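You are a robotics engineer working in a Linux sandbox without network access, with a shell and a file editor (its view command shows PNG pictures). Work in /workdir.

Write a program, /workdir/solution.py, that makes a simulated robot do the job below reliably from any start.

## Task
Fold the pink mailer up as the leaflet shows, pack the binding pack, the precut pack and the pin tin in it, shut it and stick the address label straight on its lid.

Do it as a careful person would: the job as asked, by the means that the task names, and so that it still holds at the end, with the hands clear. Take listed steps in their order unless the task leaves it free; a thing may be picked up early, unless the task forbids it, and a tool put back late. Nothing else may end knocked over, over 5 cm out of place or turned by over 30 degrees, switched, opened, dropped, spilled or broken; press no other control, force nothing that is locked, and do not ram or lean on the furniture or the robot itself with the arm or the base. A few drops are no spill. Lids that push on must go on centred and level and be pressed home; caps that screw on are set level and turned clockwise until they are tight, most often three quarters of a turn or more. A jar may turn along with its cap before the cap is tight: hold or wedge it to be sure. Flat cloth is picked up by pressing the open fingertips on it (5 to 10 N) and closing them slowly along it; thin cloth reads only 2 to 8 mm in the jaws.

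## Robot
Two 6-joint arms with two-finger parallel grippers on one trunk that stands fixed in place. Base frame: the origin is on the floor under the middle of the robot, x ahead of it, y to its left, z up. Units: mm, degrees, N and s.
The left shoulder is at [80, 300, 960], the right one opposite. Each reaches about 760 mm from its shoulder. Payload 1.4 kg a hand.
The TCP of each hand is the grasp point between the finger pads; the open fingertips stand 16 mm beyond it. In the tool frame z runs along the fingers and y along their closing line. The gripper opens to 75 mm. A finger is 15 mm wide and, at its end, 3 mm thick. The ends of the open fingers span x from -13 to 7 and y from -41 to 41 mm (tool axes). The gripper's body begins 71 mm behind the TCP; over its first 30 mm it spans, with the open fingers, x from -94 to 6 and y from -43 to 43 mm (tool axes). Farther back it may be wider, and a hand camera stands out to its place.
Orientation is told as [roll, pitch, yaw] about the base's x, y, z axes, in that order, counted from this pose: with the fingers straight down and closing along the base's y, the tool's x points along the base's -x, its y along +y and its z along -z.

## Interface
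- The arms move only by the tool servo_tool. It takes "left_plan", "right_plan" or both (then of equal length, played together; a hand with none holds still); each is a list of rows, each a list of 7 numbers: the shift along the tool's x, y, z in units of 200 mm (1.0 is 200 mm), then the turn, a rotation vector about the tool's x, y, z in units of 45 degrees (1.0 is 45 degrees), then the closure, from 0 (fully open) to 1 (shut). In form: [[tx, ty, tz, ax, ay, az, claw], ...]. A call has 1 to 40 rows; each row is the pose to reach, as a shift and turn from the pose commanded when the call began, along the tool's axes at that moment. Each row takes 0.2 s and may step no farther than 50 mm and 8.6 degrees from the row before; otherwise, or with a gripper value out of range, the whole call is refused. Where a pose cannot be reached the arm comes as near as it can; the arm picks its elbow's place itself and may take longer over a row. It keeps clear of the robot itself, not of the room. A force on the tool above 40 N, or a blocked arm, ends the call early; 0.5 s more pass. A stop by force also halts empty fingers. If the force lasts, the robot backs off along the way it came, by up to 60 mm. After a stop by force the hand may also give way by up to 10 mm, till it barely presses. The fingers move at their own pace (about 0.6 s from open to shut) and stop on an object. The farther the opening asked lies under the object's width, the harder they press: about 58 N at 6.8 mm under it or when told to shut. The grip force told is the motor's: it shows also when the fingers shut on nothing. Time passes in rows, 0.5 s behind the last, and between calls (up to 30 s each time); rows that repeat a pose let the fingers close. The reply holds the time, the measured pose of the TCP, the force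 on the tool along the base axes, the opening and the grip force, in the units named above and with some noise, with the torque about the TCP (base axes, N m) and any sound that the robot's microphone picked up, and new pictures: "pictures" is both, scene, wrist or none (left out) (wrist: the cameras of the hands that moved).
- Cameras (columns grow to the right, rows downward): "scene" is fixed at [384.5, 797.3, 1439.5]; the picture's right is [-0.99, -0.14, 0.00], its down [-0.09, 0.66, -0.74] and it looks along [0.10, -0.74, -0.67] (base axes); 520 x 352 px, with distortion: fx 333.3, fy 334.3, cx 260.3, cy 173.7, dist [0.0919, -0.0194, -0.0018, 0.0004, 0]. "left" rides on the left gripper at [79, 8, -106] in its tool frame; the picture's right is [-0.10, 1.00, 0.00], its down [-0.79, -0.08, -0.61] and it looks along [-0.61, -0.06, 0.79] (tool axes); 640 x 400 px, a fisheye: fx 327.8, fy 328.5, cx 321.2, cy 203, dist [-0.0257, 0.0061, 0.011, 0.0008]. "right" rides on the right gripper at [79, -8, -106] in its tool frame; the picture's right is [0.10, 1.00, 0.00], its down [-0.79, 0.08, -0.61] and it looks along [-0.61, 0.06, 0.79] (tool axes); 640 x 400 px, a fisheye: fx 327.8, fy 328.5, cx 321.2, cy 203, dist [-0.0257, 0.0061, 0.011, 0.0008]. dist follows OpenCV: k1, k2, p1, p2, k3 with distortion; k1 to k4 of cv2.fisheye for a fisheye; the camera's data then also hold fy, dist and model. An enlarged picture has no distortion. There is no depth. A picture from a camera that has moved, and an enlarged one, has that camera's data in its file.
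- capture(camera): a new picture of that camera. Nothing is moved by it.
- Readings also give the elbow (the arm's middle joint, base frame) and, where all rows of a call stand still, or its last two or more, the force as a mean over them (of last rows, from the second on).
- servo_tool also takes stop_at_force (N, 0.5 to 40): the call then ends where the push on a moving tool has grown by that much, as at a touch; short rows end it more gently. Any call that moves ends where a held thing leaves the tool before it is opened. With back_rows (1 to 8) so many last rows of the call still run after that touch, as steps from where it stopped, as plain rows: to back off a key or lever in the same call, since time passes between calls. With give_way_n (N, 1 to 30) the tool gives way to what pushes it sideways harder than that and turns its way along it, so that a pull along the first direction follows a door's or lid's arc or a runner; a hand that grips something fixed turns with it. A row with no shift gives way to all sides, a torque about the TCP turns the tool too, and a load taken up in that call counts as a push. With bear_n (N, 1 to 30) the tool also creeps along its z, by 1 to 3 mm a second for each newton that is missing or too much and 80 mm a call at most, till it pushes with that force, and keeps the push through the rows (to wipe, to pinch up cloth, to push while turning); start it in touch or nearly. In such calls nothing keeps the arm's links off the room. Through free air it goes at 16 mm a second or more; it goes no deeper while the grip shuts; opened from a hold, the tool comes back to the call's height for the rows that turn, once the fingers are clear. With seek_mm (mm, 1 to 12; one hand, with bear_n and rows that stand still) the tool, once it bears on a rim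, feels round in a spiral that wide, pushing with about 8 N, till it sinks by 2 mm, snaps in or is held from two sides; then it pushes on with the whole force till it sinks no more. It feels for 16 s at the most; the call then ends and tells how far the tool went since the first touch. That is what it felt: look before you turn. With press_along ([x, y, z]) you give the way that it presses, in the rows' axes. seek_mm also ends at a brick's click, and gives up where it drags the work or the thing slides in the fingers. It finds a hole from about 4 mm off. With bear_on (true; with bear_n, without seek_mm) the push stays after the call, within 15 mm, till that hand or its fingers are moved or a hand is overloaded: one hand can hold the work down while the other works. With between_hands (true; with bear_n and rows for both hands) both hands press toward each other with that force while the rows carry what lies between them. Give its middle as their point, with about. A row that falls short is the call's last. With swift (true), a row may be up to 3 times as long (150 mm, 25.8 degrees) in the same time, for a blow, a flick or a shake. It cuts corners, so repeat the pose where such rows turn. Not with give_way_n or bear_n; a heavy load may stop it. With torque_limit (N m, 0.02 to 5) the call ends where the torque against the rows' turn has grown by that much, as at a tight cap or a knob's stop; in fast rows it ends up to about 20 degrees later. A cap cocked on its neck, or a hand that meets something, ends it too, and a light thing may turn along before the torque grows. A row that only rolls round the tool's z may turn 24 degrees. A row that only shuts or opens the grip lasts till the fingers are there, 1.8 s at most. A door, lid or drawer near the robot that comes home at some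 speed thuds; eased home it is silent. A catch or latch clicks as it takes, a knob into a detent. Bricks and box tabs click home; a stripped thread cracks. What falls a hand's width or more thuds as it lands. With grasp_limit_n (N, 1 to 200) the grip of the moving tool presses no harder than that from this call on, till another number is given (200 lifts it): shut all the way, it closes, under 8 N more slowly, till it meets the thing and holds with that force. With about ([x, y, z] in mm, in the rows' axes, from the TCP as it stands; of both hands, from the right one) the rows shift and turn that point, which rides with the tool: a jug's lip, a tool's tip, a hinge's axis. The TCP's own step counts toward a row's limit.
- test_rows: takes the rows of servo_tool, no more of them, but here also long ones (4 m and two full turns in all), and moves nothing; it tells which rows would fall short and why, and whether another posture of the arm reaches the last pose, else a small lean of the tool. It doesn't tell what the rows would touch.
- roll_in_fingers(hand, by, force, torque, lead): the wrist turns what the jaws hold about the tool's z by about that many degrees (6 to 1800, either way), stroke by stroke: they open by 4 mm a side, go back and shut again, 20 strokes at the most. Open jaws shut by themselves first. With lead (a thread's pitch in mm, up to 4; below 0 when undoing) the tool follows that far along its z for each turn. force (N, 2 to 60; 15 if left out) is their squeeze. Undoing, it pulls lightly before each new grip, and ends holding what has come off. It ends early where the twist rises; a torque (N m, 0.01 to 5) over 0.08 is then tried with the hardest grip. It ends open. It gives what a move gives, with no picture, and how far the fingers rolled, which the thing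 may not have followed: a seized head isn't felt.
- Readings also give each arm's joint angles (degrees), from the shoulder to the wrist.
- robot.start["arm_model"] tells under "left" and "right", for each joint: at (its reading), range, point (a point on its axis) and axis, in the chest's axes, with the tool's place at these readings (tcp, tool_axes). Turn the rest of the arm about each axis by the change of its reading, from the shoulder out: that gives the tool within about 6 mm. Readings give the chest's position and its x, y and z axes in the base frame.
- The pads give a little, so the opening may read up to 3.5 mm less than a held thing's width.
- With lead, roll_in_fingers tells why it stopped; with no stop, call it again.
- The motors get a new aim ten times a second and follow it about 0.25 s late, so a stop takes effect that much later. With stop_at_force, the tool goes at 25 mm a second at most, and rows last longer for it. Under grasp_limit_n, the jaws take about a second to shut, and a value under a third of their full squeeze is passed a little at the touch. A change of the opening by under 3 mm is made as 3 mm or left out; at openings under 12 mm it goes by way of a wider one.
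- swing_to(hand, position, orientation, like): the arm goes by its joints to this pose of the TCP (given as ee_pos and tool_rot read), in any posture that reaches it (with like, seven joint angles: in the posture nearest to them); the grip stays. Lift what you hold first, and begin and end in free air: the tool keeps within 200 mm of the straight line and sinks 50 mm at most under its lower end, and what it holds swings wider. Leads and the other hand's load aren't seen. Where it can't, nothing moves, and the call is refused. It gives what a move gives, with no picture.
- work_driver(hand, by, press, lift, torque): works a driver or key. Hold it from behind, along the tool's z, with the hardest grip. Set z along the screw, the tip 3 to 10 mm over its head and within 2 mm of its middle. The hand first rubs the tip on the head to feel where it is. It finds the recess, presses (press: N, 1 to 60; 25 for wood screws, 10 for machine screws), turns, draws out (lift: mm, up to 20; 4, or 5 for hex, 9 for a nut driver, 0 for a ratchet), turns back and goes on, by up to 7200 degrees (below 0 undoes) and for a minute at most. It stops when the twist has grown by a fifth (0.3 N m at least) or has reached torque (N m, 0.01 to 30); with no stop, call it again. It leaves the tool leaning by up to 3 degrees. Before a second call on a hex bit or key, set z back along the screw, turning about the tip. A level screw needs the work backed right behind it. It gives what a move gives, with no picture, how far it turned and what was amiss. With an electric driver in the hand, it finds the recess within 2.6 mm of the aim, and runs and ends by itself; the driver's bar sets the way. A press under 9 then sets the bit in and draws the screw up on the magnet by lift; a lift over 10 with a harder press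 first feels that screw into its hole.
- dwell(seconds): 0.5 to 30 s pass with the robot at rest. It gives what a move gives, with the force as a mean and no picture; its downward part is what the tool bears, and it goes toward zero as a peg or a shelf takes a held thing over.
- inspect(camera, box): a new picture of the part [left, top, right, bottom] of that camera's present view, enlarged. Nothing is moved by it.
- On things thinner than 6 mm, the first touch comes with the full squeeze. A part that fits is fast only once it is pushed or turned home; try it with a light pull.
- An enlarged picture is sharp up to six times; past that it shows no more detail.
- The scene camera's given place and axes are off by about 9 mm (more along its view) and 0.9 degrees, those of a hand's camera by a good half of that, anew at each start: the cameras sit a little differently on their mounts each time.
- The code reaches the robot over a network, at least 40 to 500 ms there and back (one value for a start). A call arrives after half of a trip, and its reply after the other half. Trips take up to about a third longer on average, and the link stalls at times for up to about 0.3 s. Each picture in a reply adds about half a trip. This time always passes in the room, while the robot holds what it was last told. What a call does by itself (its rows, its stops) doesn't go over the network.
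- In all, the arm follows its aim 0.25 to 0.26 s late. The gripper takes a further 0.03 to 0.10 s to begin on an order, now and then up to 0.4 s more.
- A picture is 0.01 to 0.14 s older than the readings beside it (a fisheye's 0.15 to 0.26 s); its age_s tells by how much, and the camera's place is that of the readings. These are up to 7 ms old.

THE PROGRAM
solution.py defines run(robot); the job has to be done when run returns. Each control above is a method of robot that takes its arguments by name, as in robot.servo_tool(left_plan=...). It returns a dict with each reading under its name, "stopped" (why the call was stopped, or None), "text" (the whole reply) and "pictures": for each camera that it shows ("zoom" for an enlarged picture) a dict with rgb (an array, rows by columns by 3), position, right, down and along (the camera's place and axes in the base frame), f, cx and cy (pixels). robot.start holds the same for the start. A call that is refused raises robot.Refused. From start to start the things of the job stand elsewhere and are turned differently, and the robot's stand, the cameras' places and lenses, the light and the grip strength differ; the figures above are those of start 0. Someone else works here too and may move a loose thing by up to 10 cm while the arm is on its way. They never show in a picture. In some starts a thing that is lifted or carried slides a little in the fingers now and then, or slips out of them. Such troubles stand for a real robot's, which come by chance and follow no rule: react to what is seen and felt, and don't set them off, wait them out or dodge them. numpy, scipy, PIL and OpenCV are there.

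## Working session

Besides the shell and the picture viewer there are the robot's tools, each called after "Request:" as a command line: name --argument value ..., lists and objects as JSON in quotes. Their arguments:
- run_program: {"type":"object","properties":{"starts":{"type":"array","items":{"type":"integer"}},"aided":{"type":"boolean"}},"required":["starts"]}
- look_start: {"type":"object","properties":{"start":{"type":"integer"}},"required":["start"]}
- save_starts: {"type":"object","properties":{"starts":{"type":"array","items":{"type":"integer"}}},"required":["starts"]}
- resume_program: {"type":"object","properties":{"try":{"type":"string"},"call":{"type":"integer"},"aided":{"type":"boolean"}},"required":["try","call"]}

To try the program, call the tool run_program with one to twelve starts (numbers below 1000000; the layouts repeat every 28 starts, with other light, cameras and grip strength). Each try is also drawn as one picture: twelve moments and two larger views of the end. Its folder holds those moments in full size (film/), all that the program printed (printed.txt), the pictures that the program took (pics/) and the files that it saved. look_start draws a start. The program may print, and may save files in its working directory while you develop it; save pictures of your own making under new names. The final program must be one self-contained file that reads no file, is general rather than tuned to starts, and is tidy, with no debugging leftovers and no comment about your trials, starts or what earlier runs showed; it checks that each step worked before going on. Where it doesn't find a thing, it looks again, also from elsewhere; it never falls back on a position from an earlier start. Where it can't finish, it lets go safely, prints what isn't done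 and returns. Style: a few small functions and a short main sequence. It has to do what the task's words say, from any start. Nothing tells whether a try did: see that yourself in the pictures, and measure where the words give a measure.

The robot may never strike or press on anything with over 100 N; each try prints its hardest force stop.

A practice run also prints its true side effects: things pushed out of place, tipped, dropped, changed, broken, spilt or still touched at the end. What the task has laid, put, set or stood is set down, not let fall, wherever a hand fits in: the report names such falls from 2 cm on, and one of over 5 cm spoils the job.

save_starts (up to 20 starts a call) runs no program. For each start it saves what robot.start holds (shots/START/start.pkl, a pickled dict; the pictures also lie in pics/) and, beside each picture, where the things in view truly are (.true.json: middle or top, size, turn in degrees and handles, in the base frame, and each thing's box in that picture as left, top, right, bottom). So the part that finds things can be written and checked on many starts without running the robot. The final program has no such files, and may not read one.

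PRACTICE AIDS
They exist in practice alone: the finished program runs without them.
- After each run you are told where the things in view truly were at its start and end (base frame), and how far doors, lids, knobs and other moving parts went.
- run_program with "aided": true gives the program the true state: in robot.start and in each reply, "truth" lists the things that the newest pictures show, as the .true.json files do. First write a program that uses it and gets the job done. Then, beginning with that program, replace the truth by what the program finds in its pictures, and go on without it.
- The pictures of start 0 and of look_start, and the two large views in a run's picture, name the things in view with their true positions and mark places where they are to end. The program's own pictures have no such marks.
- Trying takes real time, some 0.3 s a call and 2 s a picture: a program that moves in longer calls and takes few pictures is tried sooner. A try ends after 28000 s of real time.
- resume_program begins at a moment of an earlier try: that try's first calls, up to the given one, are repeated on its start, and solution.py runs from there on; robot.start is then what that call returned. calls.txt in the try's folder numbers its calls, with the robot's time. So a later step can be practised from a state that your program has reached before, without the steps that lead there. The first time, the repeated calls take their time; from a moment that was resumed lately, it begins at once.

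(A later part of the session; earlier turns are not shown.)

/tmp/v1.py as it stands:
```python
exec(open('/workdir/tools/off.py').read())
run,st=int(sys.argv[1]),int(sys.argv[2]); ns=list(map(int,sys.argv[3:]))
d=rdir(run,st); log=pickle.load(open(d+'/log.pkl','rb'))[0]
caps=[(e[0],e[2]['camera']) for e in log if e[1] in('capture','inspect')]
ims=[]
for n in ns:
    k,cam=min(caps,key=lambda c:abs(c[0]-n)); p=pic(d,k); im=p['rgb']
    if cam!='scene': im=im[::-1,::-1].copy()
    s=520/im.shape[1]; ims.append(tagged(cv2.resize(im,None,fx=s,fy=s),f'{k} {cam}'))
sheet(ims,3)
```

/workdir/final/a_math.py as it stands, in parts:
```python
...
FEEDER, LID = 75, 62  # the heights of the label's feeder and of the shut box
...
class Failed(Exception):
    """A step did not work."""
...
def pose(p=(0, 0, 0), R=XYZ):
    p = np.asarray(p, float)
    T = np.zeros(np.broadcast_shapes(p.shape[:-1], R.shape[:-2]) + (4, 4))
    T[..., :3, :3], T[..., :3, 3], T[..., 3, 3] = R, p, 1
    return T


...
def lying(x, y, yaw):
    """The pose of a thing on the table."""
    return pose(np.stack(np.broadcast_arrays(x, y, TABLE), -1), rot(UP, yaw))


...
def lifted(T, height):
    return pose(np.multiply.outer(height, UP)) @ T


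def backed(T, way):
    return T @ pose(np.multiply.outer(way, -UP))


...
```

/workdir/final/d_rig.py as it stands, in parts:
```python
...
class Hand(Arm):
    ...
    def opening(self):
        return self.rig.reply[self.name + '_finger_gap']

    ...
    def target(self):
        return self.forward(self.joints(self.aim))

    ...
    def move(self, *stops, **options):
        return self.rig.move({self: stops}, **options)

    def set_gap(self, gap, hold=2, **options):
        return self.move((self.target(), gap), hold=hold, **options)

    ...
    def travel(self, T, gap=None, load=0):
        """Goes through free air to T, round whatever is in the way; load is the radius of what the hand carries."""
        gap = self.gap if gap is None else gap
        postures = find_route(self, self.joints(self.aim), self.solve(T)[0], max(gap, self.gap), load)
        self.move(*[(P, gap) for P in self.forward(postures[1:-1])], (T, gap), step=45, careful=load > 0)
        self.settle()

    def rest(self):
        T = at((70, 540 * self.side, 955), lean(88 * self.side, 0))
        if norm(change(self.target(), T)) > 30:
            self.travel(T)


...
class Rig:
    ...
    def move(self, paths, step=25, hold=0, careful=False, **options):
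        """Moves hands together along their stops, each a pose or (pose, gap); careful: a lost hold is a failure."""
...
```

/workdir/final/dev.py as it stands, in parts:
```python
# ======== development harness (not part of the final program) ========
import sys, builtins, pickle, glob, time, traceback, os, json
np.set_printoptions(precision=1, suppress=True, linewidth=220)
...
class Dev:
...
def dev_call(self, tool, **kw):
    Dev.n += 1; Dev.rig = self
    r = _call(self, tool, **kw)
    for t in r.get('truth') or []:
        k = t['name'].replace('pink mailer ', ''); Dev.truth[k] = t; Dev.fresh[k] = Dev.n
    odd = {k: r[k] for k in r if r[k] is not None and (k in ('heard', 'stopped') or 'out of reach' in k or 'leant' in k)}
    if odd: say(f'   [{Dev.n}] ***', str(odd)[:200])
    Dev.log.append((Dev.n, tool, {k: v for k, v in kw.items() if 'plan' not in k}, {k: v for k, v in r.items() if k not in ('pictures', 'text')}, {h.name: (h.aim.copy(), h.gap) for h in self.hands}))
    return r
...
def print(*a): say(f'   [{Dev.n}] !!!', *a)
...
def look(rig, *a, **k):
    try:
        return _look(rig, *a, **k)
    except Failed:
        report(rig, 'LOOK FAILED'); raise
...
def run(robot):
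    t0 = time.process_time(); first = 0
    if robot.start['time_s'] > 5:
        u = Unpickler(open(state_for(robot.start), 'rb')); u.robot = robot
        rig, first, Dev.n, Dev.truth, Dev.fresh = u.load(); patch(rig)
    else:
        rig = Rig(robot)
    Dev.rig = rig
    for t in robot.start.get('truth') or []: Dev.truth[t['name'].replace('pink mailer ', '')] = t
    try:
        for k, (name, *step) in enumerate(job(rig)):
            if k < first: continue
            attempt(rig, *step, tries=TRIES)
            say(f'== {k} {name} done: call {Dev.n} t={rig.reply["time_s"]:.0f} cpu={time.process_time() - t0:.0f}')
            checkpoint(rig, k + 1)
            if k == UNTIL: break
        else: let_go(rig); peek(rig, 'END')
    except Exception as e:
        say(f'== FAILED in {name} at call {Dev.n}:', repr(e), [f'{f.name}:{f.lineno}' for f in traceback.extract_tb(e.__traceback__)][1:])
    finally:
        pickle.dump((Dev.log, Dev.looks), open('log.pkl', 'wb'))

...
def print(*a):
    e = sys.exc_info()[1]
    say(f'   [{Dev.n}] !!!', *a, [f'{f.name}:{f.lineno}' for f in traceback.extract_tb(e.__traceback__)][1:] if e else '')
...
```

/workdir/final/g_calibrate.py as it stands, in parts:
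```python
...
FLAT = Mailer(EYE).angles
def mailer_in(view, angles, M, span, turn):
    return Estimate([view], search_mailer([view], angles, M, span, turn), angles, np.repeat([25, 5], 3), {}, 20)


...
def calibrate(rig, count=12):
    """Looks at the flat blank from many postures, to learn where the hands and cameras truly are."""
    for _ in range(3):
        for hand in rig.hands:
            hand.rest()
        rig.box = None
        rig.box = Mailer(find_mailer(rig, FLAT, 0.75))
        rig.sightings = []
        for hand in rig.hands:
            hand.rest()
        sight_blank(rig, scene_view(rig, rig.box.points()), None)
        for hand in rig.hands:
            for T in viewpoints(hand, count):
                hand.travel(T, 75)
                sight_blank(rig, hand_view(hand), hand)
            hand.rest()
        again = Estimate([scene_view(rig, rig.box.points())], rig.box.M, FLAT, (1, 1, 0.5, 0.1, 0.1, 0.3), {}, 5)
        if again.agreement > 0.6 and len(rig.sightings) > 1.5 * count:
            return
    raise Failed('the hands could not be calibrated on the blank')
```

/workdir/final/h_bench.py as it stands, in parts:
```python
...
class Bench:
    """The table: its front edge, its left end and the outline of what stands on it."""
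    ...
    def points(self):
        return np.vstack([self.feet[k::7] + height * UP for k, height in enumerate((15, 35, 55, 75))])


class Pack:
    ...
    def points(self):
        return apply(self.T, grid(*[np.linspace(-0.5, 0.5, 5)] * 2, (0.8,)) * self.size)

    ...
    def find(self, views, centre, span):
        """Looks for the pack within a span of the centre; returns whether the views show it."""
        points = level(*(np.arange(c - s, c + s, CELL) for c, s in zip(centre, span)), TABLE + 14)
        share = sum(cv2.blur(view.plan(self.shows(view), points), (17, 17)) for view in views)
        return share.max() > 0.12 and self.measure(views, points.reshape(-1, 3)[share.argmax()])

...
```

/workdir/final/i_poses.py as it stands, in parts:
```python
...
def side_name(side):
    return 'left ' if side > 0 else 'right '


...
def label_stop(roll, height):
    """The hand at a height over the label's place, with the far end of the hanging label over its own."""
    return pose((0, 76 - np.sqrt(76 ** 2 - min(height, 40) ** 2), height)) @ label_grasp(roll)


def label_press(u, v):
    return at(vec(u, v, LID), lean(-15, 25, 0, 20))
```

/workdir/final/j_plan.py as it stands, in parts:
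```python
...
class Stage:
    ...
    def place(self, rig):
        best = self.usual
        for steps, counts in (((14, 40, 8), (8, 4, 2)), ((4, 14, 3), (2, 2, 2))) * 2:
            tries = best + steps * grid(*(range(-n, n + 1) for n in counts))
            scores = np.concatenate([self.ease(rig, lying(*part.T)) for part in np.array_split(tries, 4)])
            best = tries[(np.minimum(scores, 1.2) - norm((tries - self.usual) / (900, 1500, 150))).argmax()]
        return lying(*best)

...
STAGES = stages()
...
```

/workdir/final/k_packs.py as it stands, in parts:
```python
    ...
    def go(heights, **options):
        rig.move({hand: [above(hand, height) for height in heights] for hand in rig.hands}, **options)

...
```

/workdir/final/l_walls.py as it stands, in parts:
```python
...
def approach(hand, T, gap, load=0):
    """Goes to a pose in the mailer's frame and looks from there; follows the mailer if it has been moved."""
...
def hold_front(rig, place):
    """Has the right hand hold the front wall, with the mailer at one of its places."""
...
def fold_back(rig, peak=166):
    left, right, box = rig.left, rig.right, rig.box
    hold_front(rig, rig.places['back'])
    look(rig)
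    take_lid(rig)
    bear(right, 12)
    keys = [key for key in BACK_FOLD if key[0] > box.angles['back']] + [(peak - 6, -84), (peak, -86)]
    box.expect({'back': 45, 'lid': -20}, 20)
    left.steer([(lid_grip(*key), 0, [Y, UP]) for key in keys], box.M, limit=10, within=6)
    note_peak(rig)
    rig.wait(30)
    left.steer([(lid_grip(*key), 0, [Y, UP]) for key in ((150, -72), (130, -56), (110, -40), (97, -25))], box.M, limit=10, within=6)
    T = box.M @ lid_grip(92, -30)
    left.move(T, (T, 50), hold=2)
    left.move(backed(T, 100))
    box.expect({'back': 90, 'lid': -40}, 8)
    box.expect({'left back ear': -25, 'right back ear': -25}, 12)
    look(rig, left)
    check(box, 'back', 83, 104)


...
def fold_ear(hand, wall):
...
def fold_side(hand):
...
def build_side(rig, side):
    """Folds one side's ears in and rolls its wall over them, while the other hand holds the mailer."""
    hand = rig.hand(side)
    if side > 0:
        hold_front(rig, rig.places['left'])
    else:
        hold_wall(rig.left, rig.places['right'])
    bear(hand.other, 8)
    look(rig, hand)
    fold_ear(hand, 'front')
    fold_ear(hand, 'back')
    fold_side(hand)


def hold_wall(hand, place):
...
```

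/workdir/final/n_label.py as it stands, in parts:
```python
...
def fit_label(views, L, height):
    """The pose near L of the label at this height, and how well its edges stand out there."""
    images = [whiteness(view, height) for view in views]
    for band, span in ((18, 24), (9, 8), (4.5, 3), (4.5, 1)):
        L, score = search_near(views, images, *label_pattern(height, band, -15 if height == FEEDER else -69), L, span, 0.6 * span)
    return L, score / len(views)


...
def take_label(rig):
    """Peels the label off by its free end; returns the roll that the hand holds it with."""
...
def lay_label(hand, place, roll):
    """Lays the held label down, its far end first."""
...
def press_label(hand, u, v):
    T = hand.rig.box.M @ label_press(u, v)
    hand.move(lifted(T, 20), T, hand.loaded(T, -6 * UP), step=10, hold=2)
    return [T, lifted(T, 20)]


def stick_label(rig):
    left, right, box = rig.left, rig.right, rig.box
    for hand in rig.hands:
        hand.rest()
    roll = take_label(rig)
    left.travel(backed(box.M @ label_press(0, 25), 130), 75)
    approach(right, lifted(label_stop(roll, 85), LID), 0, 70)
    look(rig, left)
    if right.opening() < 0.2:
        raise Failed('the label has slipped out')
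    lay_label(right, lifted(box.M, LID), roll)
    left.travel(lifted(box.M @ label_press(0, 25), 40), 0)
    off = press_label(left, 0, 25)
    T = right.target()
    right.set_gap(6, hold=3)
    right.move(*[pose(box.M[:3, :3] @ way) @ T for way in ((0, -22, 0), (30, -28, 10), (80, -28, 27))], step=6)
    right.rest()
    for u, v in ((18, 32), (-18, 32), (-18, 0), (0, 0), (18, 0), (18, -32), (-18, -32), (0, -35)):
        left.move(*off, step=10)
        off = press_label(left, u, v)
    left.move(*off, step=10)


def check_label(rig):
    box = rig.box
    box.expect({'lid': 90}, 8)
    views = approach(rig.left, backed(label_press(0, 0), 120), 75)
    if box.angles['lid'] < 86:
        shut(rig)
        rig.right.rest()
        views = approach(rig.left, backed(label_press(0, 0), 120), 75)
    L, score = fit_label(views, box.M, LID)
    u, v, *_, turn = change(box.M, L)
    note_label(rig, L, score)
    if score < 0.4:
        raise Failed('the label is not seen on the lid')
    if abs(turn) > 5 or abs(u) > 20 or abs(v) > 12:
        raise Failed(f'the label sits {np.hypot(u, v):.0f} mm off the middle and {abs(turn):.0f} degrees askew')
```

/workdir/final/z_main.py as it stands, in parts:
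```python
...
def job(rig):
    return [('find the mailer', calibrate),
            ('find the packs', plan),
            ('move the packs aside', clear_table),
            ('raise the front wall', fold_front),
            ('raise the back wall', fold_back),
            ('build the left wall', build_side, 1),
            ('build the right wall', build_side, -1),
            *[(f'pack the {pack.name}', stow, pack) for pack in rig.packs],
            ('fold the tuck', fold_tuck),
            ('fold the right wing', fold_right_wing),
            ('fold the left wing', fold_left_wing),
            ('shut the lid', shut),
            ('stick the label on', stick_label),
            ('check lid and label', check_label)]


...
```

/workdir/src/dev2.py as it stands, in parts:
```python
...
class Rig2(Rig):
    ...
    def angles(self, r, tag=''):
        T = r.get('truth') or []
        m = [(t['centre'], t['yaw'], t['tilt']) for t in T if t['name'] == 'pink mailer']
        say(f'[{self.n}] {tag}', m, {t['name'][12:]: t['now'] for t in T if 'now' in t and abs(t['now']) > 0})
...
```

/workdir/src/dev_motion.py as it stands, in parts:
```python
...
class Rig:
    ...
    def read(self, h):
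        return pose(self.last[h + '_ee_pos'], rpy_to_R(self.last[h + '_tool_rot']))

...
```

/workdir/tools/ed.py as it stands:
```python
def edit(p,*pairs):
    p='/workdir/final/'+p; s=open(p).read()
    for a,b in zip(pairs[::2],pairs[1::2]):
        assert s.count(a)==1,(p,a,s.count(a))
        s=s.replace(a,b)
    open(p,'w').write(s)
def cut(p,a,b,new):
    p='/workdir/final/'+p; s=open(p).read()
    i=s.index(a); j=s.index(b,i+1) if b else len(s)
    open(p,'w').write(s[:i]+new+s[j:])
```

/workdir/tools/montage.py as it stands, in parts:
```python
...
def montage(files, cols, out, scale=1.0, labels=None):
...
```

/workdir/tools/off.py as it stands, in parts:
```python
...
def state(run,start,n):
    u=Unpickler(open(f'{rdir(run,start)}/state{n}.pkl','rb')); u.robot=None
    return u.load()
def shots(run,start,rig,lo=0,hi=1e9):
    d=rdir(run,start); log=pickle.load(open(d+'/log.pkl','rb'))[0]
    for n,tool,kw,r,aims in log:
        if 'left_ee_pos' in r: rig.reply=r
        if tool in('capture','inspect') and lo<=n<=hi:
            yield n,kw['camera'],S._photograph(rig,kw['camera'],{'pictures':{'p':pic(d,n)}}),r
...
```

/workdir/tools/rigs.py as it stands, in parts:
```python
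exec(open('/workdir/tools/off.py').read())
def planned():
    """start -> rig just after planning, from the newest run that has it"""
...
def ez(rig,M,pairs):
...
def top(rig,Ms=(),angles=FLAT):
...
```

```bash
cd /workdir && cat > /tmp/e3.py <<'EOF'
exec(open('/workdir/tools/ed.py').read())
edit('g_calibrate.py',"        rig.box = None\n","")
edit('l_walls.py',
'''    fold_ear(hand, 'back')
    fold_side(hand)
''','''    fold_ear(hand, 'back')
    if not all(75 < rig.box.angles[side_name(side) + part] < 105 for part in ('outer', 'inner')):
        fold_side(hand)
''',
'''    hold_front(rig, rig.places['back'])
''','''    if box.angles['back'] >= 83:
        return
    hold_front(rig, rig.places['back'])
''')
cut('n_label.py','def stick_label(','def check_label(','''def stick_label(rig):
    """Lays the label on the lid, where the left hand holds it down while the right one lets go."""
    left, right, box = rig.left, rig.right, rig.box
    for hand in rig.hands:
        hand.rest()
    if fit_label(look(rig), box.M, LID)[1] > 0.4:
        return
    roll = take_label(rig)
    left.travel(backed(box.M @ label_press(0, 25), 130), 75)
    approach(right, lifted(label_stop(roll, 85), LID), 0, 70)
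    look(rig, left)
    if right.opening() < 0.2:
        raise Failed('the label has slipped out')
    lay_label(right, lifted(box.M, LID), roll)
    left.travel(lifted(box.M @ label_press(0, 25), 40), 0)
    off = press_label(left, 0, 25)
    T = right.target()
    right.set_gap(6, hold=3)
    right.move(*[pose(box.M[:3, :3] @ way) @ T for way in ((0, -22, 0), (30, -28, 10), (80, -28, 27))], step=6)
    right.rest()
    left.move(*off, step=10)


def smooth_label(rig):
    approach(rig.left, lifted(label_press(18, 32), 50), 0)
    for u, v in ((18, 32), (-18, 32), (-18, 0), (0, 0), (18, 0), (18, -32), (-18, -32), (0, -35)):
        rig.left.move(*press_label(rig.left, u, v), step=10)


''')
edit('z_main.py',"            ('check lid and label', check_label)]","            ('press the label down', smooth_label),\n            ('check lid and label', check_label)]")
edit('dev.py',"    Dev.n += 1; Dev.rig = self\n","    Dev.n += 1; Dev.rig = self\n    if Dev.n > 1500: raise RuntimeError('too many calls')\n",
"cpu={time.process_time() - t0:.0f}')","cpu={time.process_time() - t0:.0f} mem={resource.getrusage(0).ru_maxrss // 1024}')","import sys, builtins,","import resource, sys, builtins,")
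EOF
python3 /tmp/e3.py; tools/b.sh exp/f0.py; free -m; cat /sys/fs/cgroup/memory.max; cat > /tmp/q8.py <<'EOF'
exec(open('/workdir/tools/off.py').read())
def m(t): print(t,resource.getrusage(0).ru_maxrss//1024)
m('import')
rig=state(67,4,141)[0]; Dev.rig=rig
m('state')
rig.places={n:g.place(rig) for n,g in STAGES.items()}
m('plan')
V=[v for n,c,v,r in shots(67,4,rig,111,141)]
m('views'); print([v.rgb.shape for v in V])
for p in rig.packs: p.find(V,(490, 60), (290, 570))
Bench(V,rig.box.points()); m('bench')
del V
V=[v for n,c,v,r in shots(67,4,rig,338,343)]; print([v.rgb.shape for v in V])
mailer_in(V[0],FLAT,lying(440,40,0),280,20); m('search')
EOF
python3 /tmp/q8.py
```

```text
               total        used        free      shared  buff/cache   available
Mem:            3984         407        3468          13         337        3577
Swap:              0           0           0
import 96
state 97
plan 112
views 194
[(352, 520, 3), (400, 640, 3), (400, 640, 3), (400, 640, 3), (400, 640, 3), (400, 640, 3), (400, 640, 3)]
bench 211
[(353, 520, 3), (400, 640, 3), (352, 520, 3), (400, 640, 3)]
search 211cat: /sys/fs/cgroup/memory.max: No such file or directory
```

```bash
cd /workdir
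cp /tmp/v1.py tools/pics.py; cat exp/f0.py
```

```text
(no output)
```

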